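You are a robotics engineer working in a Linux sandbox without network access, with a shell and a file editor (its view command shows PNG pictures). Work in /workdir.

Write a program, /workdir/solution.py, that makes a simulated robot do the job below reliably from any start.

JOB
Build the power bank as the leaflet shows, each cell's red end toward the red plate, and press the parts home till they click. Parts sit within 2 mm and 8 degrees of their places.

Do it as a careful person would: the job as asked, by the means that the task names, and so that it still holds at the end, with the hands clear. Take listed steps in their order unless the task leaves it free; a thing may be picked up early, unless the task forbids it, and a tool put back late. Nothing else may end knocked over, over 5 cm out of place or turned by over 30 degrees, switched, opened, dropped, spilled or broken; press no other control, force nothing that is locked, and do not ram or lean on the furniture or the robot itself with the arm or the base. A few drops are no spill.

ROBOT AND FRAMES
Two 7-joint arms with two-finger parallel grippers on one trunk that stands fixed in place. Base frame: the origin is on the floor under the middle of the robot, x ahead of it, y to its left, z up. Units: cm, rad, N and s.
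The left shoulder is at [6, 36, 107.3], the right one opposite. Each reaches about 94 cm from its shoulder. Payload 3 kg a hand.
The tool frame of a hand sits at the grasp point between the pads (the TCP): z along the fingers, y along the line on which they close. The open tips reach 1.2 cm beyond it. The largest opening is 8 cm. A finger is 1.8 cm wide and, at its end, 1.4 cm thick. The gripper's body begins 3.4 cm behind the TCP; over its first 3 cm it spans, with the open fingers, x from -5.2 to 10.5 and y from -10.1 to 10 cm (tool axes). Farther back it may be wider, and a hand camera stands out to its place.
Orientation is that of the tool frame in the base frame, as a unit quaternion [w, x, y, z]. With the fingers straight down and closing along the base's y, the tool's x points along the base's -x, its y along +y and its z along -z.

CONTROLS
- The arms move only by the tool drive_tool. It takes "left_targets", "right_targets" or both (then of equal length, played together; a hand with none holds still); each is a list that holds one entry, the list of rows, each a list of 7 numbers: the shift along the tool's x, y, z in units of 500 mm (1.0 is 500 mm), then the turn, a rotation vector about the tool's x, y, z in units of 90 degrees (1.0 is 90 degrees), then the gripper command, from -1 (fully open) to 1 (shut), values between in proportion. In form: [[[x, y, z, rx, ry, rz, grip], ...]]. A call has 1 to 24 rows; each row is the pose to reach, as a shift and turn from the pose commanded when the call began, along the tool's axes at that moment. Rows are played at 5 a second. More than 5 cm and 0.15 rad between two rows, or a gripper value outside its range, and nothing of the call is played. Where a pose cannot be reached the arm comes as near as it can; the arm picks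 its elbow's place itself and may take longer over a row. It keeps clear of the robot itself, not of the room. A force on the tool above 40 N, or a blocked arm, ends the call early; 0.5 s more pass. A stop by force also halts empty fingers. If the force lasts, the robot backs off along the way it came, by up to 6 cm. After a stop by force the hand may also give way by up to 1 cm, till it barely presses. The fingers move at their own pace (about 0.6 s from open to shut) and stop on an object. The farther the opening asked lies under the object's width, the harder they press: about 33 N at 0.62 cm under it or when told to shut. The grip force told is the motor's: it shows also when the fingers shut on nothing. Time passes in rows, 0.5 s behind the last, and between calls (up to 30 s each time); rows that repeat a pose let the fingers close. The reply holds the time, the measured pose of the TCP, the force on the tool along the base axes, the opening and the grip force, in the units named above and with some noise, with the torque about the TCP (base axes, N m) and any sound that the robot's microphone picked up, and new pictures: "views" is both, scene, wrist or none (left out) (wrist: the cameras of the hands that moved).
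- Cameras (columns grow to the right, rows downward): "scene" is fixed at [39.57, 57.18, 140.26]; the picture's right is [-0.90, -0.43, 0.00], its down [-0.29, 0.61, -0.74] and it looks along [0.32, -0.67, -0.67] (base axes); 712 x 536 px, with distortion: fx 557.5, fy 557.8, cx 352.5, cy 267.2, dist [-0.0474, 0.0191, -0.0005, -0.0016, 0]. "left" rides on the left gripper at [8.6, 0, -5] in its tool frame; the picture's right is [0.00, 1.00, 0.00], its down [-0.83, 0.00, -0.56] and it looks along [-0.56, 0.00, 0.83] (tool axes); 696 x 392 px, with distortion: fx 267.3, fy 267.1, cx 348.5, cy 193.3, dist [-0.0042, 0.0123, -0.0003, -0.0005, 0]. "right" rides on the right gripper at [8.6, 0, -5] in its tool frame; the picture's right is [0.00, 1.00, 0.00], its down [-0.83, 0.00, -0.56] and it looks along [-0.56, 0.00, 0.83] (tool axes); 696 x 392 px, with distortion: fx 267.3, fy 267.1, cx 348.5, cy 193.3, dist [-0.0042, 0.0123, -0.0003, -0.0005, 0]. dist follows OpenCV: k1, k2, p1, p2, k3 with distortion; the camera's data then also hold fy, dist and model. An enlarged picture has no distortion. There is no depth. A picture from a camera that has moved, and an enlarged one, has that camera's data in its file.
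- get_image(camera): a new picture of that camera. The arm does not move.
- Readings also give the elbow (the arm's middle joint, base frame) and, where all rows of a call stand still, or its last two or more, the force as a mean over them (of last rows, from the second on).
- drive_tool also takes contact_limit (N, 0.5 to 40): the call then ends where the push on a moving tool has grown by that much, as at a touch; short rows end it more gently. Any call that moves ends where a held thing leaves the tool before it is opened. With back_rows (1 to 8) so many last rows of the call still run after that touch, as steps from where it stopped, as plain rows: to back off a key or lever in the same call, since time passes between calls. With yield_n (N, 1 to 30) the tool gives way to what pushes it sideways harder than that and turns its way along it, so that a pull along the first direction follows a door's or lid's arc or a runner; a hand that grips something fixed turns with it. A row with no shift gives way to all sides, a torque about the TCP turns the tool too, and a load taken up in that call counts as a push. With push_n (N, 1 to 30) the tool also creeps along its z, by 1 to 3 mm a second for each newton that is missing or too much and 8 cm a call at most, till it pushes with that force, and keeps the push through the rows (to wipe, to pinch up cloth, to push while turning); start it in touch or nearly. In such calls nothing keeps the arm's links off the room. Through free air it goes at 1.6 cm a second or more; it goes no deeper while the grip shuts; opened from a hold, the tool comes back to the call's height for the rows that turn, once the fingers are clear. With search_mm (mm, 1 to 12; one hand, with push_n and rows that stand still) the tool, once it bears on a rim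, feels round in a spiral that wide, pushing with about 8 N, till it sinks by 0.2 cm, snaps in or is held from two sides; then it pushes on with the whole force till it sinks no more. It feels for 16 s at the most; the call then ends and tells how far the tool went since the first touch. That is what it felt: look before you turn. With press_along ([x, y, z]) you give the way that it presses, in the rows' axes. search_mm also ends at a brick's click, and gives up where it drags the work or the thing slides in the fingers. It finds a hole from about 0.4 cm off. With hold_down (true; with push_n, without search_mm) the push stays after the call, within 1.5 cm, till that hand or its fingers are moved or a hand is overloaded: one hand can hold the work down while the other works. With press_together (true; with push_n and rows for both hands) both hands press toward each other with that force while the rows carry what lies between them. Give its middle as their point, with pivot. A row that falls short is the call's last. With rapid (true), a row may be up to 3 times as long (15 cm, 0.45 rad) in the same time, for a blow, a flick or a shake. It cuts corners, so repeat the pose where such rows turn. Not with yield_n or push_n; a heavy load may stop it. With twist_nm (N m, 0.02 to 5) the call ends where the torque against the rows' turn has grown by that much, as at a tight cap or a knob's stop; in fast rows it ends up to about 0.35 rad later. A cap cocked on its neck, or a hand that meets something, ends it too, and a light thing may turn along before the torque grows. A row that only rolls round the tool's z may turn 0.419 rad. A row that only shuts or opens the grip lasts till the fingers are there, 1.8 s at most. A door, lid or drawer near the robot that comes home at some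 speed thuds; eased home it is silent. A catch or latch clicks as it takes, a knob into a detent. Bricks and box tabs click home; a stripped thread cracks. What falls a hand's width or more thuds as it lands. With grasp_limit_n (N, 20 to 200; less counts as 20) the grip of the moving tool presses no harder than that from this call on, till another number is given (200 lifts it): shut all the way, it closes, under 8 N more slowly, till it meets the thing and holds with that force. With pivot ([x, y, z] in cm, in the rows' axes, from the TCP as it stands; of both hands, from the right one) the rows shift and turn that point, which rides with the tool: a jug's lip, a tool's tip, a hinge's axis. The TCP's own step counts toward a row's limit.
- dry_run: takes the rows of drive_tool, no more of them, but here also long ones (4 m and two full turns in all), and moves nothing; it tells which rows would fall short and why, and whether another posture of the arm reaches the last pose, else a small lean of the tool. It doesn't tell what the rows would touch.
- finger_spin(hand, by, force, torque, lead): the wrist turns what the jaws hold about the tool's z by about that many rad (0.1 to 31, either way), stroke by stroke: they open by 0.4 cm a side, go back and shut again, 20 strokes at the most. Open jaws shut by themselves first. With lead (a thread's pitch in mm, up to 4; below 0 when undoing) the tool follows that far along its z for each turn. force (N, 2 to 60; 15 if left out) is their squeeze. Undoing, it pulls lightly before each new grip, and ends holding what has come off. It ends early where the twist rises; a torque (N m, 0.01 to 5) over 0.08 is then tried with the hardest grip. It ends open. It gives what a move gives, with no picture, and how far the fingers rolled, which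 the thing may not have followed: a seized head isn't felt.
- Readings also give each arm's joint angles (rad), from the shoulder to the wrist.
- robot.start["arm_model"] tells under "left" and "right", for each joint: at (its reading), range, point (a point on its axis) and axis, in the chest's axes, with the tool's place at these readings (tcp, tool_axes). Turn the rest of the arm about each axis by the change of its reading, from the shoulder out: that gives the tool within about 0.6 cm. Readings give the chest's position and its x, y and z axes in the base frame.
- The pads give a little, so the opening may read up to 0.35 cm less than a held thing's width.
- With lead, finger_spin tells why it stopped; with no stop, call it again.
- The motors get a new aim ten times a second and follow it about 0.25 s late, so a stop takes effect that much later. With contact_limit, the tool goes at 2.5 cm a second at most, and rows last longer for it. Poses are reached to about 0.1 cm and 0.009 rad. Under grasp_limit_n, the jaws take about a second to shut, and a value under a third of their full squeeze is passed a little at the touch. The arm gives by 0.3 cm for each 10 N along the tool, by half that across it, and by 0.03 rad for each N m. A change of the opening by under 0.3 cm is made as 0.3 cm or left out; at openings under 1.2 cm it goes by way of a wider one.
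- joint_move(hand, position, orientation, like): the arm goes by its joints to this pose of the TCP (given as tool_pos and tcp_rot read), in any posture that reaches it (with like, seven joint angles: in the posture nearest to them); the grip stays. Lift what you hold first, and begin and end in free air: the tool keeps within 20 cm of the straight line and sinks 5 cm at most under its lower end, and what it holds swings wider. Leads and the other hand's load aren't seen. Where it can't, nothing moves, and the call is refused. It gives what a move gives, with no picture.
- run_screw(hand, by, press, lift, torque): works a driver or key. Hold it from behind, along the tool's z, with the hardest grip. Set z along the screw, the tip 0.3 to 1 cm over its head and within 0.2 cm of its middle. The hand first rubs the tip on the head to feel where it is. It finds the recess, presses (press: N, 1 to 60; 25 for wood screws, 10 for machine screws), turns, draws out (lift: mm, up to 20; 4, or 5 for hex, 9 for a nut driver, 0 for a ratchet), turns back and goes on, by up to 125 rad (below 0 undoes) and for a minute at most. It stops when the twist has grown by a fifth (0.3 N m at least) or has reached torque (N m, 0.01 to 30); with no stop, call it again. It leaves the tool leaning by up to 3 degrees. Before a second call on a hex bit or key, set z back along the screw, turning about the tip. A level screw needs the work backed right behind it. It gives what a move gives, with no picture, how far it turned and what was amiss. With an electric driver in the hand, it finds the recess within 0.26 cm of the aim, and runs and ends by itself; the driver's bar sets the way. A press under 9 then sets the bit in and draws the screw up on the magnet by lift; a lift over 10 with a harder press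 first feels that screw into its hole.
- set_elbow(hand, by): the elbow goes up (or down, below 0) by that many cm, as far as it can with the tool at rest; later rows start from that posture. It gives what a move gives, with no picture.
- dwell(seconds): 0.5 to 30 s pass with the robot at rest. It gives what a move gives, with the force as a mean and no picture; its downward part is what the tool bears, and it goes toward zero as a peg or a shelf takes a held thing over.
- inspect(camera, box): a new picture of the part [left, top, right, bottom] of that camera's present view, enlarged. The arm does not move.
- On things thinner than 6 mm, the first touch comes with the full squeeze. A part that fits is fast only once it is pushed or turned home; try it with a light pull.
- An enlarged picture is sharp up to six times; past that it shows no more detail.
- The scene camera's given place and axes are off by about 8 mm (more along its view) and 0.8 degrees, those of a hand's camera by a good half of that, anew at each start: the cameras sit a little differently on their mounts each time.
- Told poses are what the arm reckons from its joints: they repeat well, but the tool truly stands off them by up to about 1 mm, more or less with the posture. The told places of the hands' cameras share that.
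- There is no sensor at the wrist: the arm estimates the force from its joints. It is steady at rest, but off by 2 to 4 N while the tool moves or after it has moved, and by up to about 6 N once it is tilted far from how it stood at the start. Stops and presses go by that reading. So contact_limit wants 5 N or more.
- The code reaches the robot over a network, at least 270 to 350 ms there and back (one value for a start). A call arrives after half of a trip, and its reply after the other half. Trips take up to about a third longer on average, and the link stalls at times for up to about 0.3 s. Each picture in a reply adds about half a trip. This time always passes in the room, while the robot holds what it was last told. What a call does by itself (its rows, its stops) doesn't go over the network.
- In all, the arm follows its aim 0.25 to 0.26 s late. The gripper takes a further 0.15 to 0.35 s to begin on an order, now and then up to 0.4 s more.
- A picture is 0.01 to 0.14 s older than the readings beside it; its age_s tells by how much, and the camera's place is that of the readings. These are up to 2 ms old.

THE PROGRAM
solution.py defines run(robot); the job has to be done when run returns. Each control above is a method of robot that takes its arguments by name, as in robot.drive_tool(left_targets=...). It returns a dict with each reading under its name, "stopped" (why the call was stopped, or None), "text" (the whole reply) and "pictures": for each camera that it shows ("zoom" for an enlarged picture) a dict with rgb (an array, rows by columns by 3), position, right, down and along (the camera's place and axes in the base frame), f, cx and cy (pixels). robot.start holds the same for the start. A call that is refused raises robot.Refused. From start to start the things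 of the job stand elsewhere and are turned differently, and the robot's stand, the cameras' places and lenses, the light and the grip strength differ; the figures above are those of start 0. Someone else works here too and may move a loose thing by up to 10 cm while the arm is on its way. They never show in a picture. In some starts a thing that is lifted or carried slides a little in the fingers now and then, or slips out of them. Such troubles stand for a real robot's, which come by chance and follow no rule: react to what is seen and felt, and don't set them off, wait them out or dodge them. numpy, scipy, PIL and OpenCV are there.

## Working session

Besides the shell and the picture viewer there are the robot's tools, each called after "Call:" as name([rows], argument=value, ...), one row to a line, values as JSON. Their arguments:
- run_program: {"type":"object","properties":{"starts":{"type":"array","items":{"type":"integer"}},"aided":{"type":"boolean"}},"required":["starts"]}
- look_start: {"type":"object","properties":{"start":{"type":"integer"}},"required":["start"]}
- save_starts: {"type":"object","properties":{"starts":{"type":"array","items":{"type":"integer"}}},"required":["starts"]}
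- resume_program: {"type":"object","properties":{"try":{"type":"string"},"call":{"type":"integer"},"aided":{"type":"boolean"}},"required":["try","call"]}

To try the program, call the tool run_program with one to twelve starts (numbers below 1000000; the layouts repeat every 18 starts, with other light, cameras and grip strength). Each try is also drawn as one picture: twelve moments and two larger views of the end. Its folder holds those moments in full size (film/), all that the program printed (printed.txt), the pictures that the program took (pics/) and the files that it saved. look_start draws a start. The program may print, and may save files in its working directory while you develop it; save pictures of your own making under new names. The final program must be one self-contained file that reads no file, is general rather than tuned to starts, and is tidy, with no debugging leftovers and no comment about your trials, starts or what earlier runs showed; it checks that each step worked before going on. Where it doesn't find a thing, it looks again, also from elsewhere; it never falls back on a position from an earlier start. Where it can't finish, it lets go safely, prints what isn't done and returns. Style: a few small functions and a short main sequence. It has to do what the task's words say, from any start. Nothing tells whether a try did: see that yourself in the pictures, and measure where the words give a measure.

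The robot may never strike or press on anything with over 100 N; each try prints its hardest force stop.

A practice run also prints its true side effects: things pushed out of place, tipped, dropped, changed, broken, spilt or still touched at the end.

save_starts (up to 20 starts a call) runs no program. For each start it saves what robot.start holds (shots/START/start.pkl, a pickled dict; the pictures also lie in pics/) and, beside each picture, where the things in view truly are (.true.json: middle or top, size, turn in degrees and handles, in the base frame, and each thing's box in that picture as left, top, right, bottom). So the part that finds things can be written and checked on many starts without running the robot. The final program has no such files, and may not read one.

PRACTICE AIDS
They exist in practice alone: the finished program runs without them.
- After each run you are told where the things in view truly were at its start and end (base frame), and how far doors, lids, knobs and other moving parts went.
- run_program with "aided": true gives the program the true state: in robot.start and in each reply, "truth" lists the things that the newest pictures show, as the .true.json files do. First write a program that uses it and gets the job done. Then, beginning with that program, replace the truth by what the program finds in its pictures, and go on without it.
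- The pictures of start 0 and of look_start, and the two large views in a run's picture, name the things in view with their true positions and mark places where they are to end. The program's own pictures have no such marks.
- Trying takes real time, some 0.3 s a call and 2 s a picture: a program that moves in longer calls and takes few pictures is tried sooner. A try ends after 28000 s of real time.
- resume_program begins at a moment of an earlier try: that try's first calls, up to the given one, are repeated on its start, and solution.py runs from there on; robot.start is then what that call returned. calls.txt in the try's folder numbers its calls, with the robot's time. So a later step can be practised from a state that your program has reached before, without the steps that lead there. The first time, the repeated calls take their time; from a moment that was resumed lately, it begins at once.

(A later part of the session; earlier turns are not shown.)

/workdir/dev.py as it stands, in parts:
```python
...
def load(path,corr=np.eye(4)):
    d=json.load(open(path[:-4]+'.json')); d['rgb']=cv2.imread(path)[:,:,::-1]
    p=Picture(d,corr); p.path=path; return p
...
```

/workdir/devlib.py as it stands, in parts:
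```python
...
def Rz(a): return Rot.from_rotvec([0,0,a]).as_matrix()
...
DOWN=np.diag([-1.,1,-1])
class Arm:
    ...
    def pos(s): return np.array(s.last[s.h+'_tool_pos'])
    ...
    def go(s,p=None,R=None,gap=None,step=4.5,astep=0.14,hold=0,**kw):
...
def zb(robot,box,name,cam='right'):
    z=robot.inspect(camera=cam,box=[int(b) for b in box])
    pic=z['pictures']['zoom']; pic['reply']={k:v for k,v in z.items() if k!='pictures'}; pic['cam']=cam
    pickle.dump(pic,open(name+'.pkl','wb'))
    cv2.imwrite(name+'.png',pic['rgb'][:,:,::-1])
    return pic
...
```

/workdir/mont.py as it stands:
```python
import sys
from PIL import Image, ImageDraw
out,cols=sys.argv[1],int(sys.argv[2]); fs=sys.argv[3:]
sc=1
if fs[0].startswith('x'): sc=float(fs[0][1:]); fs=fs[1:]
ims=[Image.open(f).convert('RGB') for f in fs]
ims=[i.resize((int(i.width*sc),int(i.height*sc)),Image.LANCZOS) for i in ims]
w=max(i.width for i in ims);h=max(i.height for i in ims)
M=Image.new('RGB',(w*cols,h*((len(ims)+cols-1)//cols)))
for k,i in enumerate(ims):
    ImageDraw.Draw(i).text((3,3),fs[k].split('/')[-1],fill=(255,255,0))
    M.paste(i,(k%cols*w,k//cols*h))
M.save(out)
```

View /workdir/start0/pics/000_scene.png

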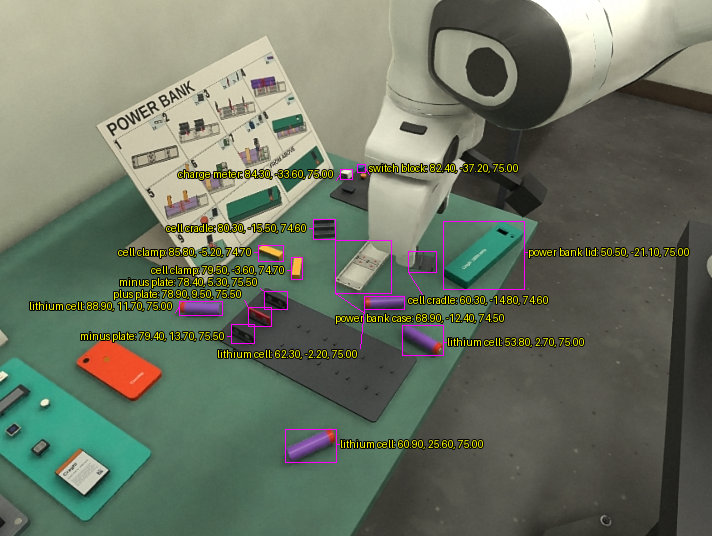

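```bash
cd /workdir && ls runs runs/004_start4 | head -80; cat shots/4/pics/000_scene.true.json | head -80; python3 -c "
import pickle
d=pickle.load(open('shots/4/start.pkl','rb'))
print({k:(v if k not in('pictures',) else 0) for k,v in d.items()})"
```

```text
runs:
002_start1
003_start4
004_start4
005_start1
006_start4

runs/004_start4:
L1.png
L10.png
L11.png
L2.png
L3.png
L4.png
L5.png
L6.png
L7.png
L8.png
L9.png
board0.png
board1.png
board2.png
calls.txt
casea0.png
casea1.png
casea2.png
caseb0.png
caseb1.png
caseb2.png
clamp0.png
clamp1.png
clamp2.png
cradle0.png
cradle1.png
cradle2.png
film
film.png
lid0.png
lid1.png
lid2.png
meter0.png
meter1.png
meter2.png
pics
plates0.png
plates1.png
plates2.png
printed.txt
small0.png
small1.png
small2.png
solution.py
switch0.png
switch1.png
switch2.png
{"time_s": 0.0, "things": [{"name": "power bank case", "centre": [56.2, 4.3, 74.0], "size": [18.4, 5.0, 0.8], "yaw": 3.0, "tilt": 0, "foot_top_z": [73.6, 74.4], "box": [331, 179, 380, 282]}, {"name": "minus plate", "centre": [57.3, 22.3, 74.9], "size": [0.2, 4.3, 1.9], "yaw": -86.0, "tilt": 0, "foot_top_z": [74.0, 75.9], "box": [249, 185, 257, 212]}, {"name": "plus plate", "centre": [57.7, 18.1, 74.9], "size": [0.2, 4.3, 1.9], "yaw": -86.0, "tilt": 0, "foot_top_z": [74.0, 75.9], "box": [274, 188, 281, 215]}, {"name": "minus plate", "centre": [58.0, 13.9, 74.9], "size": [0.2, 4.3, 1.9], "yaw": -86.0, "tilt": 0, "foot_top_z": [74.0, 75.9], "box": [299, 191, 306, 220]}, {"name": "cell cradle", "centre": [52.7, -7.2, 74.1], "size": [4.0, 4.5, 1.1], "yaw": -114.0, "tilt": 0, "foot_top_z": [73.6, 74.6], "box": [402, 244, 438, 280]}, {"name": "lithium cell", "centre": [31.3, 20.1, 74.8], "size": [6.5, 1.8, 1.8], "yaw": 43.0, "tilt": 6, "foot_top_z": [73.5, 76.0], "box": [202, 326, 232,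 368]}, {"name": "lithium cell", "centre": [54.8, 32.5, 74.5], "size": [6.5, 1.8, 1.8], "yaw": 94.0, "tilt": 0, "foot_top_z": [73.6, 75.4], "box": [172, 192, 211, 208]}, {"name": "cell cradle", "centre": [43.7, -12.4, 74.1], "size": [4.0, 4.5, 1.1], "yaw": -61.0, "tilt": 0, "foot_top_z": [73.6, 74.6], "box": [424, 303, 458, 337]}, {"name": "lithium cell", "centre": [36.5, 12.6, 74.9], "size": [6.5, 1.8, 1.8], "yaw": 3.0, "tilt": 0, "foot_top_z": [74.0, 75.8], "box": [263, 305, 284, 348]}, {"name": "lithium cell", "centre": [52.0, 23.4, 74.9], "size": [6.5, 1.8, 1.8], "yaw": -73.0, "tilt": 0, "foot_top_z": [74.0, 75.8], "box": [216, 218, 257, 231]}, {"name": "control board", "centre": [48.4, -21.3, 75.2], "size": [3.2, 4.0, 1.1], "yaw": -83.0, "tilt": 0, "foot_top_z": [74.7, 75.8], "box": [492, 290, 515, 316]}, {"name": "cell clamp", "centre": [39.9, -5.1, 74.1], "size": [1.4, 4.5, 1.1], "yaw": -24.0, "tilt": 0, "foot_top_z": [73.6, 74.7], "box": [376, 320, 405, 346]}, {"name": "cell clamp", "centre": [59.6, -6.5, 74.1], "size": [1.4, 4.5, 1.1], "yaw": 43.0, "tilt": 0, "foot_top_z": [73.6, 74.7], "box": [410, 214, 438, 235]}, {"name": "charge meter", "centre": [64.6, -7.1, 74.2], "size": [1.3, 2.2, 1.6], "yaw": 97.0, "tilt": 90, "foot_top_z": [73.6, 74.9], "box": [428, 191, 438, 207]}, {"name": "switch block", "centre": [43.4, 3.7, 74.1], "size": [1.0, 1.0, 1.6], "yaw": 84.0, "tilt": 90, "foot_top_z": [73.6, 74.6], "box": [335, 295, 347, 305]}, {"name": "power bank lid", "centre": [36.8, -19.3, 74.5], "size": [18.4, 5.0, 1.8], "yaw": -83.0, "tilt": 0, "foot_top_z": [73.6, 75.4], "box": [415, 348, 541, 396]}]}{'stopped': None, 'text': 'time_s: 0.0\nleft_tool_pos: [49.36, 17.65, 105.81]\nleft_tcp_rot: [0.0, -0.001, 1.0, 0.0]\nleft_contact_force: [0.0, 0.0, 0.0]\nleft_moment: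 [0.0, 0.0, 0.0]\nleft_finger_gap: 7.99\nleft_gripper_force: 0.0\nleft_joint angles: [0.286, -0.215, 0.11, 2.344, 0.028, 1.012, 0.38]\nleft_elbow: [7.0, 34.82, 139.9]\nright_tool_pos: [56.59, -22.66, 97.14]\nright_tcp_rot: [0.001, 0.0, 1.0, 0.0]\nright_contact_force: [0.0, 0.0, 0.0]\nright_moment: [0.0, 0.0, 0.0]\nright_finger_gap: 7.99\nright_gripper_force: 0.1\nright_joint angles: [0.164, 0.056, 0.094, 2.278, -0.007, 0.808, 0.264]\nright_elbow: [15.7, -33.59, 138.39]\nchest position: [0.0, -0.0, 107.29]\nchest axes: [[1.0, 0.0002, 0.0], [-0.0002, 1.0, 0.0], [0.0, 0.0, 1.0]]', 'time_s': 0.0, 'left_tool_pos': [49.36, 17.65, 105.81], 'left_tcp_rot': [0.0, -0.001, 1.0, 0.0], 'left_contact_force': [0.0, 0.0, 0.0], 'left_moment': [0.0, 0.0, 0.0], 'left_finger_gap': 7.99, 'left_gripper_force': 0.0, 'left_joint angles': [0.286, -0.215, 0.11, 2.344, 0.028, 1.012, 0.38], 'left_elbow': [7.0, 34.82, 139.9], 'right_tool_pos': [56.59, -22.66, 97.14], 'right_tcp_rot': [0.001, 0.0, 1.0, 0.0], 'right_contact_force': [0.0, 0.0, 0.0], 'right_moment': [0.0, 0.0, 0.0], 'right_finger_gap': 7.99, 'right_gripper_force': 0.1, 'right_joint angles': [0.164, 0.056, 0.094, 2.278, -0.007, 0.808, 0.264], 'right_elbow': [15.7, -33.59, 138.39], 'chest position': [0.0, -0.0, 107.29], 'chest axes': [[1.0, 0.0002, 0.0], [-0.0002, 1.0, 0.0], [0.0, 0.0, 1.0]], 'pictures': 0, 'arm_model': {'left': {'at': [0.28554, -0.21398, 0.11083, 2.34363, 0.02775, 1.01159, 0.37978], 'range': [[-2.86234, 2.86234], [-1.72788, 1.72788], [-2.86234, 2.86234], [0.10472, 3.03687], [-2.86234, 2.86234], [-0.57596, 3.12414], [-3.64774, 2.07694]], 'point': [[6.0, 36.0, 0.0], [6.0, 36.0, 0.0], [-0.44, 37.89, 30.88], [6.99, 34.76, 32.62], [41.2, 20.89, 19.21], [41.2, 20.89, 19.21], [49.37, 17.63, 8.51]], 'axis': [[0.0, 0.0, -1.0], [0.2816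, 0.9595, 0.0], [0.2038, -0.0598, -0.9772], [0.3836, 0.9232, 0.0235], [-0.7871, 0.3135, 0.5311], [0.37, 0.929, 0.0], [0.0007, -0.0003, 1.0]], 'slides': [False, False, False, False, False, False, False], 'tcp': [49.36, 17.64, -1.49], 'tool_axes': [[-1.0, -0.0008, 0.0007], [-0.0008, 1.0, 0.0003], [-0.0007, 0.0003, -1.0]]}, 'right': {'at': [0.16406, 0.05585, 0.09425, 2.27731, -0.00698, 0.80721, 0.2632], 'range': [[-2.86234, 2.86234], [-1.72788, 1.72788], [-2.86234, 2.86234], [0.10472, 3.03687], [-2.86234, 2.86234], [-0.57596, 3.12414], [-3.64774, 2.07694]], 'point': [[6.0, -36.0, 0.0], [6.0, -36.0, 0.0], [7.74, -35.71, 31.55], [15.71, -33.61, 31.09], [48.04, -24.95, 10.54], [48.04, -24.95, 10.54], [56.55, -22.66, -0.15]], 'axis': [[0.0, 0.0, 1.0], [-0.1633, 0.9866, 0.0], [0.0552, 0.0091, 0.9984], [-0.2553, 0.9668, 0.0053], [0.6984, 0.1882, -0.6906], [-0.26, 0.9656, 0.0002], [0.0012, 0.0005, -1.0]], 'slides': [False, False, False, False, False, False, False], 'tcp': [56.56, -22.66, -10.15], 'tool_axes': [[-1.0, 0.0002, -0.0012], [0.0002, 1.0, 0.0005], [0.0012, 0.0005, -1.0]]}}}
```

```bash
cd /workdir && cat > exp1.py <<'EOF'
def snd(r): return {k:v for k,v in r.items() if not any(s in k for s in('left_','right_','chest','pictures','text','truth'))}
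def Rg(yawdeg):
    a=np.radians(yawdeg); a=(a+np.pi/2-.8)%np.pi-np.pi/2+.8
    return Rz(a)@DOWN
def run(robot):
    A=Arm(robot,'right');B=Arm(robot,'left')
    B.go([35,65,115])
    z0=73.58; c=np.array([56.2,4.3,z0]); cy=3.
    def at(x,y,z): return c+Rz(np.radians(cy))@[x,y,z]
    def say(n,r): print(n,np.round(A.pos()-[0,0,z0],2),r['right_finger_gap'],r['right_contact_force'],snd(r))
    def truth(name):
        r=robot.get_image(camera='right')
        for t in r.get('truth',[]):
            if name in t['name'] or 'case' in t['name']: print('   ',t)
    def pick(x,y,tip,yaw,gap):
        A.go([x,y,z0+8],Rg(yaw),gap=gap,hold=3)
        say('down',A.go([x,y,z0+tip+1.2],step=1,hold=3))
        say('shut',A.go(gap=0,hold=5))
        say('up',A.go([x,y,z0+8],views='wrist'))
    def place(x,y,tip,yaw,gap,name,press=True):
        A.go(at(x,y,8),Rg(cy+yaw),hold=2)
        A.go(at(x,y,tip+1.2+1),hold=4)
        zb(robot,[240,265,440,385],name+'_a')
        r=A.go(at(x,y,tip+1.2-.2),step=.15,contact_limit=6); say('touch',r); print(r['text'][:200],'...',r['text'][-300:])
        if press:
            r=A.go(hold=14,push_n=28); say('push',r); print(r['text'][:200],'...',r['text'][-300:])
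            A.p=A.pos()
        zb(robot,[240,265,440,385],name+'_b')
        say('open',A.go(gap=gap,hold=5))
        say('up',A.go(A.pos()+[0,0,5],hold=3))
        truth(name[:4])
    pick(52.7,-7.2,.3,-114,.8); place(-5.225,0,.5,0,.8,'cradle0')
    pick(43.7,-12.4,.65,-61,5.6); place(1.625,0,.85,0,5.6,'cradle1')
    pick(58.0,13.9,.4+1.0,-86+90,1.5); place(-8.65,0,1.2,90,1.5,'plate0')
    pick(57.7,18.1,.4+1.0,-86+90,1.5); place(-1.8,0,1.2,90,1.5,'plate1')
    A.go(A.p+[0,0,5])
EOF
cat devlib.py > solution.py; echo >> solution.py; cat exp1.py >> solution.py
```

```text
(no output)
```

Call:
run_program(starts=[4], aided=true)

```text
start 4: the program ran to its end; ended at 117 s after 54 calls; force stops 1, the hardest at 47 N; side effects: none; picture: runs/008_start4/film.png
truly, at the start (base frame, cm): power bank case middle [56.2, 4.3, 74.0], turned 3.0 degrees; minus plate middle [57.3, 22.3, 74.9], turned -86.0 degrees; plus plate middle [57.7, 18.1, 74.9], turned -86.0 degrees; minus plate middle [58.0, 13.9, 74.9], turned -86.0 degrees; cell cradle middle [52.7, -7.2, 74.1], turned -114.0 degrees; lithium cell middle [31.3, 20.1, 74.8], turned 43.0 degrees; lithium cell middle [54.8, 32.5, 74.5], turned 94.0 degrees; cell cradle middle [43.7, -12.4, 74.1], turned -61.0 degrees; lithium cell middle [36.5, 12.6, 74.9], turned 3.0 degrees; lithium cell middle [52.0, 23.4, 74.9], turned -73.0 degrees; control board middle [48.4, -21.3, 75.2], turned -83.0 degrees; cell clamp middle [39.9, -5.1, 74.1], turned -24.0 degrees; cell clamp middle [59.6, -6.5, 74.1], turned 43.0 degrees; charge meter middle [64.6, -7.1, 74.2], turned 97.0 degrees; switch block middle [43.4, 3.7, 74.1], turned 84.0 degrees; power bank lid middle [36.8, -19.3, 74.5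], turned -83.0 degrees
truly, at the end (base frame, cm): power bank case middle [56.7, 4.8, 74.0], turned 3.0 degrees; minus plate middle [57.3, 22.3, 74.9], turned -86.0 degrees; plus plate middle [54.6, 4.4, 75.3], turned 3.0 degrees; minus plate middle [47.9, 4.1, 75.3], turned 3.0 degrees; cell cradle middle [51.5, 4.6, 74.3], turned -177.0 degrees; lithium cell middle [31.3, 20.1, 74.8], turned 43.0 degrees; lithium cell middle [54.8, 32.5, 74.5], turned 94.0 degrees; cell cradle middle [58.2, 4.9, 74.4], turned -176.0 degrees; lithium cell middle [36.5, 12.6, 74.9], turned 3.0 degrees; lithium cell middle [52.0, 23.4, 74.9], turned -73.0 degrees; control board middle [48.4, -21.3, 75.2], turned -83.0 degrees; cell clamp middle [39.9, -5.1, 74.1], turned -24.0 degrees; cell clamp middle [59.6, -6.5, 74.1], turned 43.0 degrees; charge meter middle [64.6, -7.1, 74.2], turned 97.0 degrees; switch block middle [43.4, 3.7, 74.1], turned 84.0 degrees; power bank lid middle [36.8, -19.3, 74.5], turned -83.0 degrees
.0, 0.0], [0.0, 0.0, 1.0]]
stops so far: 1, the hardest at 47 N
stopped in row 4 (right hand): the force on the tool changed by as much as was asked; the commanded pose now lies on the row's line, as far along as the tool got
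push [54.65  4.45  3.03] 0.15 [-4.4, -2.6, 27.6] {'stopped': None, 'time_s': 109.4, "right joints allow a turn about the tool's z of": [3.491, -3.316], 'stops so far': '1, the hardest at 47 N'}
time_s: 109.4
left_tool_pos: [35.09, 64.95, 115.08]
left_tcp_rot: [0.0, -0.001, 1.0, 0.0]
left_contact_force: [-0.9, -0.5, -0.3]
left_mean force: [-0.97, -0.38, -0.37]
left_moment: [0.26, -0.06, -0.07 ... 68, 0.763, 0.328, 1.848, -0.41, 0.59, -0.674]
right_elbow: [30.72, -23.59, 124.7]
right joints allow a turn about the tool's z of: [3.491, -3.316]
chest position: [-0.05, -0.01, 107.29]
chest axes: [[1.0, 0.0, 0.0005], [0.0, 1.0, 0.0001], [-0.0005, -0.0001, 1.0]]
stops so far: 1, the hardest at 47 N
open [54.67  4.45  3.05] 1.55 [-1.6, -0.4, 1.3] {'stopped': None, 'time_s': 113.0, "right joints allow a turn about the tool's z of": [3.491, -3.316], 'stops so far': '1, the hardest at 47 N'}
SHORT [54.67  4.45 81.63] [54.39  4.31 80.18] time_s: 114.9
left_tool_pos: [35.14, 64.97, 115.03]
left_tcp_rot: [0.0, -0.001, 1.0, 0.0]
left_contact_force: [-0.9, -0.1, -0.2]
left_mean force: [-0.99, -0.06, -0.19]
left_moment: [0.14, -0.09, -0.08]
left_finger_gap: 7.99
left_gripper_force: 0.0
left_joint angles: [-0.099, -0.565, -0.564, 2.327, - ... int angles: [0.34, 0.682, 0.365, 1.881, -0.377, 0.646, -0.693]
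right_elbow: [29.49, -24.61, 126.9]
right joints allow a turn about the tool's z of: [3.491, -3.316]
chest position: [0.0, -0.0, 107.29]
chest axes: [[1.0, 0.0, 0.0], [0.0, 1.0, 0.0], [0.0, 0.0, 1.0]]
stops so far: 1, the hardest at 47 N
up [54.39  4.31  6.6 ] 1.55 [-0.2, 0.2, 0.5] {'stopped': None, 'time_s': 114.9, "right joints allow a turn about the tool's z of": [3.491, -3.316], 'stops so far': '1, the hardest at 47 N'}
    {'name': 'power bank case', 'centre': [56.7, 4.8, 74.0], 'size': [18.4, 5.0, 0.8], 'yaw': 3.0, 'tilt': 0, 'foot_top_z': [73.6, 74.4]}
    {'name': 'minus plate', 'centre': [57.3, 22.3, 74.9], 'size': [0.2, 4.3, 1.9], 'yaw': -86.0, 'tilt': 0, 'foot_top_z': [74.0, 75.9]}
    {'name': 'plus plate', 'centre': [54.6, 4.4, 75.3], 'size': [0.2, 4.3, 1.9], 'yaw': 3.0, 'tilt': 0, 'foot_top_z': [74.3, 76.3]}
    {'name': 'minus plate', 'centre': [47.9, 4.1, 75.3], 'size': [0.2, 4.3, 1.9], 'yaw': 3.0, 'tilt': 0, 'foot_top_z': [74.3, 76.3]}
```

```bash
cd /workdir && grep -v "^left_\|^chest\|^right_\|^time_s\|^right j" runs/008_start4/printed.txt | sed "s/, \"right joints allow[^]]*\]//" | cut -c1-330; cd runs/008_start4; python3 ../../mont.py ../../pics/p1.png 2 cradle0_a.png cradle0_b.png cradle1_a.png cradle1_b.png plate0_a.png plate0_b.png
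```

```text
down [52.65 -7.19  1.53] 0.7 [-1.2, 0.3, 2.4] {'stopped': None, 'time_s': 10.0}
shut [52.64 -7.19  1.53] 0.18 [-1.2, 0.3, 2.4] {'stopped': None, 'time_s': 12.5}
up [52.66 -7.18  8.03] 0.18 [-0.6, -0.2, -0.7] {'stopped': None, 'time_s': 13.8}
touch [50.93  4.11  1.73] 0.18 [-2.8, -0.2, 5.8] {'stopped': None, 'time_s': 22.0}
push [51.14  4.27  1.7 ] 0.18 [-4.9, -2.5, 28.4] {'stopped': None, 'time_s': 25.9}
le ... r_force: 39.1
open [51.15  4.27  1.7 ] 0.78 [-0.6, 0.3, 0.5] {'stopped': None, 'time_s': 29.2}
SHORT [51.15  4.27 80.28] [51.    4.06 78.93] time_s: 31.1
up [51.    4.06  5.35] 0.78 [-0.7, 0.9, 0.1] {'stopped': None, 'time_s': 31.1}
    {'name': 'power bank case', 'centre': [56.4, 4.4, 74.0], 'size': [18.4, 5.0, 0.8], 'yaw': 3.0, 'tilt': 0, 'foot_top_z': [73.6, 74.4]}
    {'name': 'cell cradle', 'centre': [51.2, 4.2, 74.3], 'size': [4.0, 4.5, 1.1], 'yaw': -177.0, 'tilt': 0, 'foot_top_z': [73.8, 74.8]}
    {'name': 'cell cradle', 'centre': [43.7, -12.4, 74.1], 'size': [4.0, 4.5, 1.1], 'yaw': -61.0, 'tilt': 0, 'foot_top_z': [73.6, 74.6]}
down [ 43.7  -12.47   1.92] 5.62 [-1.1, 0.2, 1.3] {'stopped': None, 'time_s': 38.8}
shut [ 43.72 -12.46   1.97] 4.33 [-0.7, -0.7, 1.0] {'stopped': None, 'time_s': 41.3}
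up [ 43.75 -12.46   8.1 ] 4.33 [-0.6, 0.8, 0.6] {'stopped': None, 'time_s': 42.7}
stopped stopped in row 6 (right hand): the force on the tool changed by as much as was asked; the commanded pose now lies on the row's line, as far along as the tool got
touch [57.85  4.38  2.76] 4.33 [-1.8, 0.5, 1.1] {'stopped': "stopped in row 6 (right hand): the force on the tool changed by as much as was asked; the commanded pose now lies on the row's line, as far along as the tool got", 'time_s': 51.6, 'stopped in row 6 (right hand)': "the force on the tool changed by as much as was asked; 
stopped in row 6 (right hand): the force on the tool changed by as much as was asked; the commanded pose now lies on the row's line, as far along as the tool got
stopped stopped in row 15 (right hand): the force on the tool passed its limit at 47 N (the readings are from after the stop); the commanded pose is now the measured one
push [57.97  4.62  2.1 ] 4.33 [-1.9, -0.1, 3.0] {'stopped': 'stopped in row 15 (right hand): the force on the tool passed its limit at 47 N (the readings are from after the stop); the commanded pose is now the measured one', 'time_s': 55.8, 'stops so far': '1, the hardest at 47 N', 'stopped in row 15 (right hand)': 'the force on
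l ... ]
stops so far: 1, the hardest at 47 N
stopped in row 15 (right hand): the force on the tool passed its limit at 47 N (the readings are from after the stop); the commanded pose is now the measured one
open [58.    4.64  2.02] 5.62 [-1.0, 0.5, 0.8] {'stopped': None, 'time_s': 58.7, 'stops so far': '1, the hardest at 47 N'}
up [58.04  4.67  6.96] 5.62 [-1.0, 0.0, 1.0] {'stopped': None, 'time_s': 60.6, 'stops so far': '1, the hardest at 47 N'}
    {'name': 'power bank case', 'centre': [56.5, 4.6, 74.0], 'size': [18.4, 5.0, 0.8], 'yaw': 3.0, 'tilt': 0, 'foot_top_z': [73.6, 74.4]}
    {'name': 'cell cradle', 'centre': [51.3, 4.4, 74.3], 'size': [4.0, 4.5, 1.1], 'yaw': -177.0, 'tilt': 0, 'foot_top_z': [73.8, 74.8]}
    {'name': 'cell cradle', 'centre': [58.0, 4.6, 74.4], 'size': [4.0, 4.5, 1.1], 'yaw': -177.0, 'tilt': 2, 'foot_top_z': [73.8, 75.0]}
down [57.99 13.92  2.54] 1.52 [-0.6, 1.8, 0.5] {'stopped': None, 'time_s': 66.0, 'stops so far': '1, the hardest at 47 N'}
shut [57.99 13.92  2.55] 0.15 [-0.6, 1.6, 0.6] {'stopped': None, 'time_s': 68.4, 'stops so far': '1, the hardest at 47 N'}
up [58.03 13.86  7.88] 0.15 [0.2, 1.2, -0.3] {'stopped': None, 'time_s': 69.6, 'stops so far': '1, the hardest at 47 N'}
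stopped stopped in row 5 (right hand): the force on the tool changed by as much as was asked; the commanded pose now lies on the row's line, as far along as the tool got
touch [47.58  3.85  2.94] 0.15 [0.3, 0.4, 1.9] {'stopped': "stopped in row 5 (right hand): the force on the tool changed by as much as was asked; the commanded pose now lies on the row's line, as far along as the tool got", 'time_s': 77.8, 'stops so far': '1, the hardest at 47 N', 'stopped in row 5 (right hand)': "the force on t
stops so far: 1, the hardest at 47 N
stopped in row 5 (right hand): the force on the tool changed by as much as was asked; the commanded pose now lies on the row's line, as far along as the tool got
push [47.82  4.1   2.86] 0.15 [-1.5, -2.8, 27.8] {'stopped': None, 'time_s': 81.6, 'stops so far': '1, the hardest at 47 N'}
 ... 407, 0.66, 0.33, 2.058, -0.452, 0.489, -0.546]
stops so far: 1, the hardest at 47 N
open [47.83  4.11  2.89] 1.55 [-0.1, -0.2, 1.4] {'stopped': None, 'time_s': 85.0, 'stops so far': '1, the hardest at 47 N'}
SHORT [47.83  4.11 81.47] [47.6   3.84 80.17] time_s: 86.9
stops so far: 1, the hardest at 47 N
up [47.6   3.84  6.59] 1.55 [-1.3, -0.1, -0.1] {'stopped': None, 'time_s': 86.9, 'stops so far': '1, the hardest at 47 N'}
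    {'name': 'power bank case', 'centre': [56.6, 4.8, 74.0], 'size': [18.4, 5.0, 0.8], 'yaw': 3.0, 'tilt': 0, 'foot_top_z': [73.6, 74.4]}
    {'name': 'minus plate', 'centre': [57.4, 22.3, 74.9], 'size': [0.2, 4.3, 1.9], 'yaw': -86.0, 'tilt': 0, 'foot_top_z': [74.0, 75.9]}
    {'name': 'plus plate', 'centre': [57.7, 18.1, 74.9], 'size': [0.2, 4.3, 1.9], 'yaw': -86.0, 'tilt': 0, 'foot_top_z': [74.0, 75.9]}
    {'name': 'minus plate', 'centre': [47.8, 4.0, 75.3], 'size': [0.2, 4.3, 1.9], 'yaw': 3.0, 'tilt': 0, 'foot_top_z': [74.3, 76.3]}
down [57.65 18.16  2.7 ] 1.55 [-0.2, 1.2, 1.2] {'stopped': None, 'time_s': 93.8, 'stops so far': '1, the hardest at 47 N'}
shut [57.65 18.16  2.71] 0.15 [-0.3, 1.2, 1.2] {'stopped': None, 'time_s': 96.2, 'stops so far': '1, the hardest at 47 N'}
up [57.66 18.11  8.06] 0.15 [0.2, 0.0, 0.5] {'stopped': None, 'time_s': 97.4, 'stops so far': '1, the hardest at 47 N'}
stopped stopped in row 4 (right hand): the force on the tool changed by as much as was asked; the commanded pose now lies on the row's line, as far along as the tool got
touch [54.42  4.23  3.12] 0.15 [-1.8, -0.1, 1.1] {'stopped': "stopped in row 4 (right hand): the force on the tool changed by as much as was asked; the commanded pose now lies on the row's line, as far along as the tool got", 'time_s': 105.6, 'stops so far': '1, the hardest at 47 N', 'stopped in row 4 (right hand)': "the force o
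stops so far: 1, the hardest at 47 N
stopped in row 4 (right hand): the force on the tool changed by as much as was asked; the commanded pose now lies on the row's line, as far along as the tool got
push [54.65  4.45  3.03] 0.15 [-4.4, -2.6, 27.6] {'stopped': None, 'time_s': 109.4, 'stops so far': '1, the hardest at 47 N'}
stops so far: 1, the hardest at 47 N
open [54.67  4.45  3.05] 1.55 [-1.6, -0.4, 1.3] {'stopped': None, 'time_s': 113.0, 'stops so far': '1, the hardest at 47 N'}
SHORT [54.67  4.45 81.63] [54.39  4.31 80.18] time_s: 114.9
stops so far: 1, the hardest at 47 N
up [54.39  4.31  6.6 ] 1.55 [-0.2, 0.2, 0.5] {'stopped': None, 'time_s': 114.9, 'stops so far': '1, the hardest at 47 N'}
    {'name': 'power bank case', 'centre': [56.7, 4.8, 74.0], 'size': [18.4, 5.0, 0.8], 'yaw': 3.0, 'tilt': 0, 'foot_top_z': [73.6, 74.4]}
    {'name': 'minus plate', 'centre': [57.3, 22.3, 74.9], 'size': [0.2, 4.3, 1.9], 'yaw': -86.0, 'tilt': 0, 'foot_top_z': [74.0, 75.9]}
    {'name': 'plus plate', 'centre': [54.6, 4.4, 75.3], 'size': [0.2, 4.3, 1.9], 'yaw': 3.0, 'tilt': 0, 'foot_top_z': [74.3, 76.3]}
    {'name': 'minus plate', 'centre': [47.9, 4.1, 75.3], 'size': [0.2, 4.3, 1.9], 'yaw': 3.0, 'tilt': 0, 'foot_top_z': [74.3, 76.3]}
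```

View /workdir/pics/p1.png

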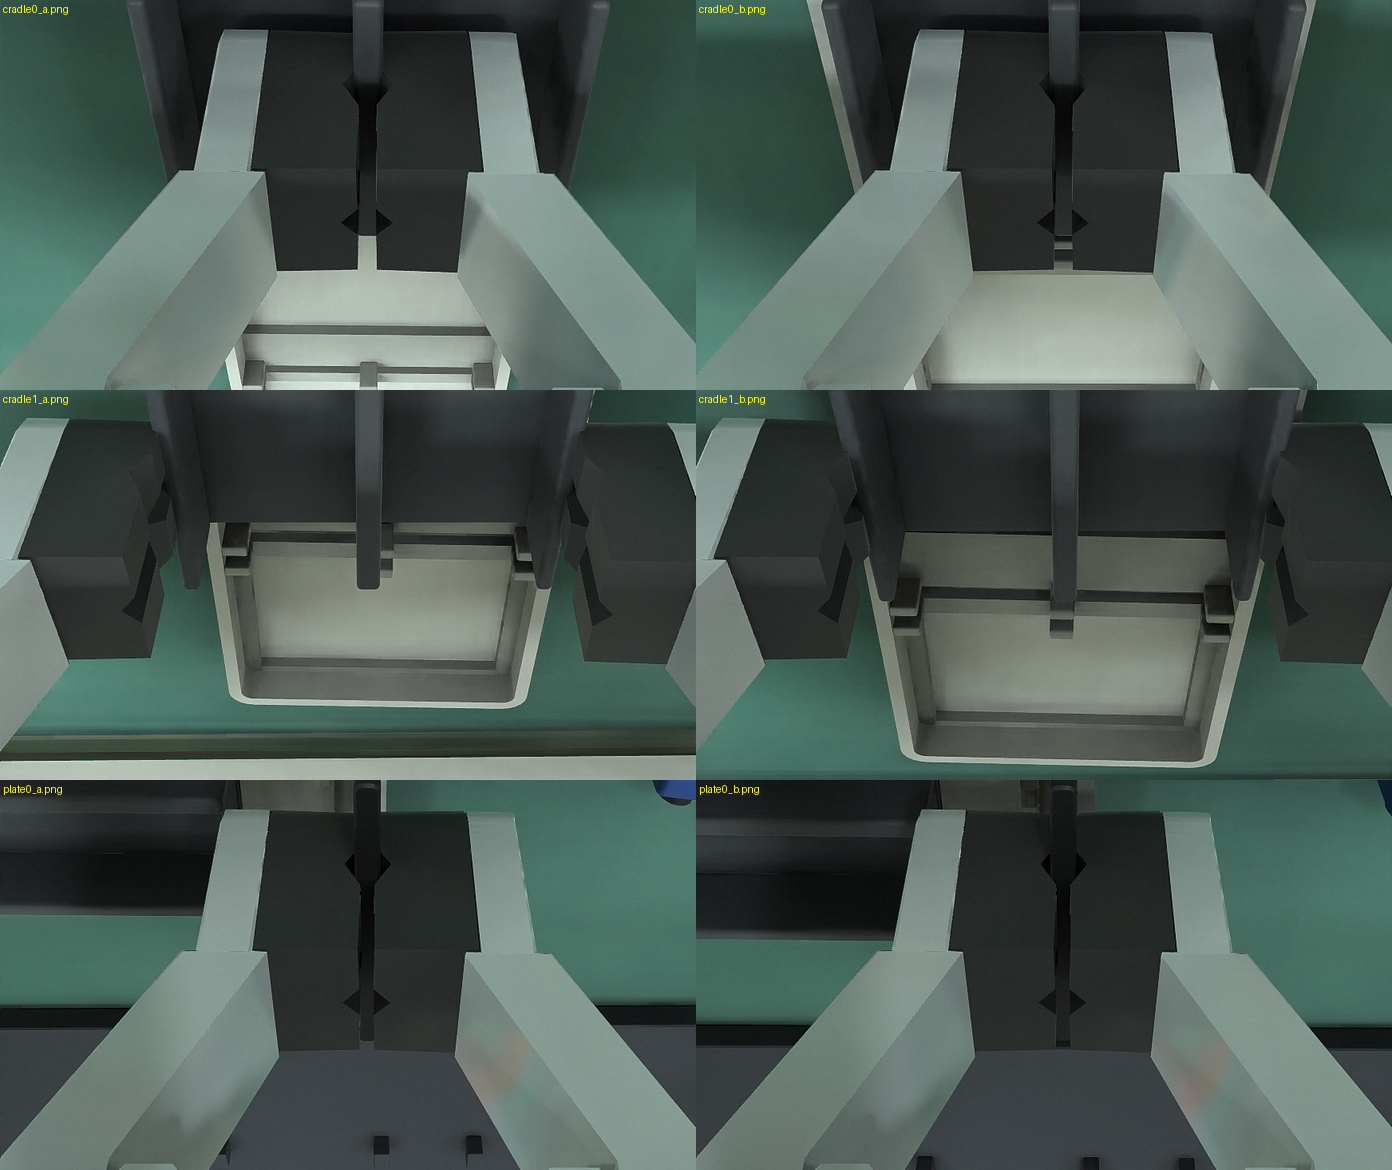

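```bash
cd /workdir/runs/008_start4 && grep -i -n "click\|sound\|heard\|microph" printed.txt calls.txt | head; head -20 calls.txt | cut -c1-260; sed -n 1,40p printed.txt | cut -c1-250
```

```text
1 3.8 s drive_tool
2 7.1 s drive_tool
3 10.0 s drive_tool
4 12.5 s drive_tool
5 13.8 s drive_tool
6 16.7 s drive_tool
7 18.8 s drive_tool
8 19.1 s inspect
9 22.0 s drive_tool
10 25.9 s drive_tool
11 26.1 s inspect
12 29.2 s drive_tool
13 31.1 s drive_tool
14 31.4 s get_image
15 36.0 s drive_tool
16 38.8 s drive_tool
17 41.3 s drive_tool
18 42.7 s drive_tool
19 47.1 s drive_tool
20 49.1 s drive_tool
down [52.65 -7.19  1.53] 0.7 [-1.2, 0.3, 2.4] {'stopped': None, 'time_s': 10.0, "right joints allow a turn about the tool's z of": [3.316, -3.84]}
shut [52.64 -7.19  1.53] 0.18 [-1.2, 0.3, 2.4] {'stopped': None, 'time_s': 12.5, "right joints allow a turn about the tool's z of": [3.316, -3.84]}
up [52.66 -7.18  8.03] 0.18 [-0.6, -0.2, -0.7] {'stopped': None, 'time_s': 13.8, "right joints allow a turn about the tool's z of": [3.316, -3.665]}
touch [50.93  4.11  1.73] 0.18 [-2.8, -0.2, 5.8] {'stopped': None, 'time_s': 22.0, "right joints allow a turn about the tool's z of": [1.92, -4.887]}
time_s: 22.0
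left_tool_pos: [35.14, 64.96, 115.04]
left_tcp_rot: [0.0, -0.001, 1.0, 0.0]
left_contact_force: [-1.6, 0.4, -1.1]
left_moment: [0.13, 0.0, -0.12]
left_finger_gap: 7.99
left_gripper_force: ... _gripper_force: 38.7
right_joint angles: [0.668, 0.693, 0.056, 1.974, -0.08, 0.476, 0.733]
right_elbow: [26.49, -19.19, 126.41]
right joints allow a turn about the tool's z of: [1.92, -4.887]
chest position: [-0.01, -0.0, 107.29]
chest axes: [[1.0, 0.0, 0.0001], [0.0, 1.0, 0.0], [-0.0001, 0.0, 1.0]]
push [51.14  4.27  1.7 ] 0.18 [-4.9, -2.5, 28.4] {'stopped': None, 'time_s': 25.9, "right joints allow a turn about the tool's z of": [1.92, -5.061]}
time_s: 25.9
left_tool_pos: [35.08, 64.95, 115.05]
left_tcp_rot: [0.0, -0.001, 1.0, 0.0]
left_contact_force: [-1.6, 0.3, -1.0]
left_mean force: [-1.68, 0.32, -0.94]
left_moment: [0.16, 0.01, -0.09]
le ... r_force: 39.1
right_joint angles: [0.67, 0.696, 0.054, 1.97, -0.082, 0.463, 0.735]
right_elbow: [26.59, -19.09, 126.22]
right joints allow a turn about the tool's z of: [1.92, -5.061]
chest position: [-0.05, -0.01, 107.29]
chest axes: [[1.0, 0.0, 0.0006], [0.0, 1.0, 0.0001], [-0.0006, -0.0001, 1.0]]
open [51.15  4.27  1.7 ] 0.78 [-0.6, 0.3, 0.5] {'stopped': None, 'time_s': 29.2, "right joints allow a turn about the tool's z of": [1.92, -4.887]}
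SHORT [51.15  4.27 80.28] [51.    4.06 78.93] time_s: 31.1
left_tool_pos: [35.13, 64.95, 115.04]
left_tcp_rot: [0.0, -0.001, 1.0, 0.0]
left_contact_force: [-1.5, 0.2, -1.2]
left_mean force: [-1.63, 0.29, -1.14]
left_moment: [0.19, 0.01, 0.01]
left_finger_gap: 7.99
left_gripper_force: 0.0
left_joint angles: [-0.099, -0.565, -0.564, 2.327, -0.3,  ...  0.78
right_gripper_force: 0.1
```

```bash
cd /workdir/runs/004_start4 && python3 ../../mont.py ../../pics/p1.png 3 L1.png L2.png L3.png L4.png L5.png L6.png L7.png L8.png L9.png L10.png L11.png
```

```text
(no output)
```

View /workdir/pics/p1.png

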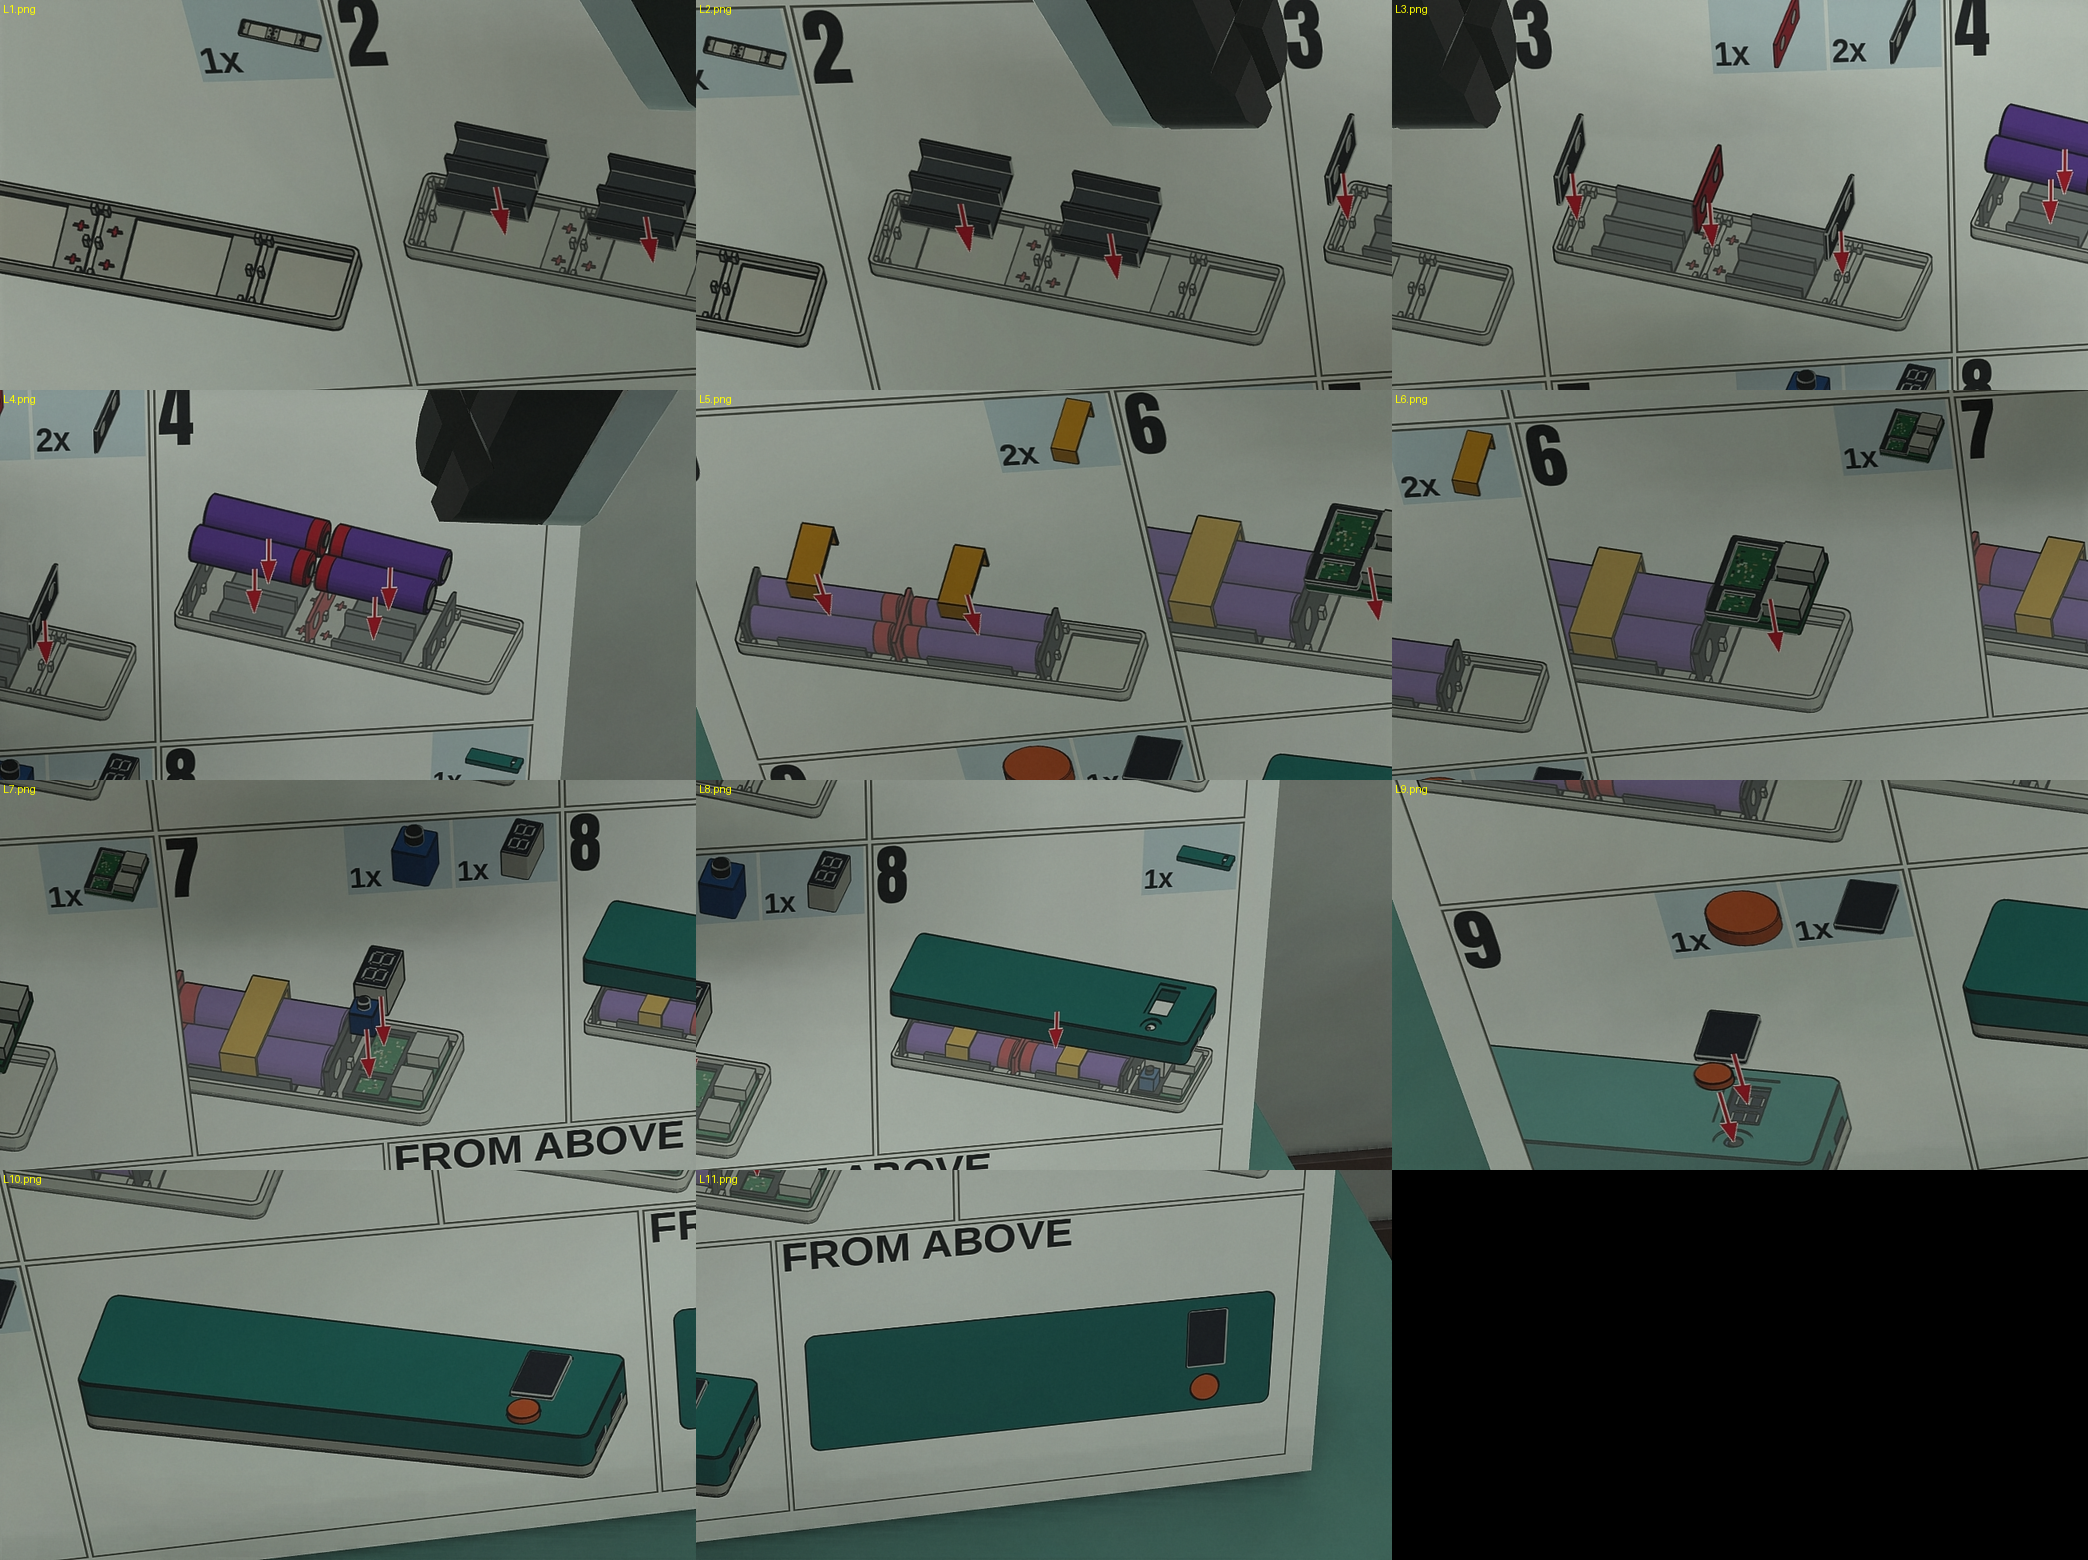

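```bash
cd /workdir && cat > exp2.py <<'EOF'
def odd(r): return [l for l in r['text'].split('\n') if not l.startswith(('left_','right_','chest','time_s','right joints'))]
def run(robot):
    A=Arm(robot,'right'); A.g=1
    z0=73.58
    def say(n,r): print(n,np.round(A.pos()-[0,0,z0],2),r['right_finger_gap'],r['right_contact_force'],odd(r))
    def truth(name):
        r=robot.get_image(camera='right')
        for t in r.get('truth',[]):
            if name in t['name'] or 'case' in t['name']: print('   ',t)
    print(robot.start['text'])
    say('touch',A.go(A.p-[0,0,1.2],step=.15,contact_limit=6))
    truth('crad')
    rad=np.array([A.p[0]-6,A.p[1]+36,0]); rad/=np.linalg.norm(rad)
    for k in range(5):
        say('press',A.go(A.p-[0,0,.3]-.08*rad,step=.15,hold=2))
    print(A.last.keys())
    truth('crad')
    say('lift',A.go(A.p+[0,0,1.7]+.4*rad,step=.3,hold=2))
    say('lift',A.go(A.p+[0,0,1.],step=.3,hold=2))
    truth('crad')
    rows=[[0,0,-.2,0,0,0,1],[.9,0,-.2,0,0,0,1],[0,0,-.2,0,0,1.9,1],[0,0,-.2,0,0,0,1]]
    r=robot.dry_run(right_targets=[rows]); print({k:v for k,v in r.items()})
    r=robot.dry_run(right_targets=[rows[:1]]); print({k:v for k,v in r.items()})
    r=robot.dry_run(right_targets=[[rows[0],rows[2]]]); print({k:v for k,v in r.items()})
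EOF
cat devlib.py > solution.py; echo >> solution.py; cat exp2.py >> solution.py
```

```text
(no output)
```

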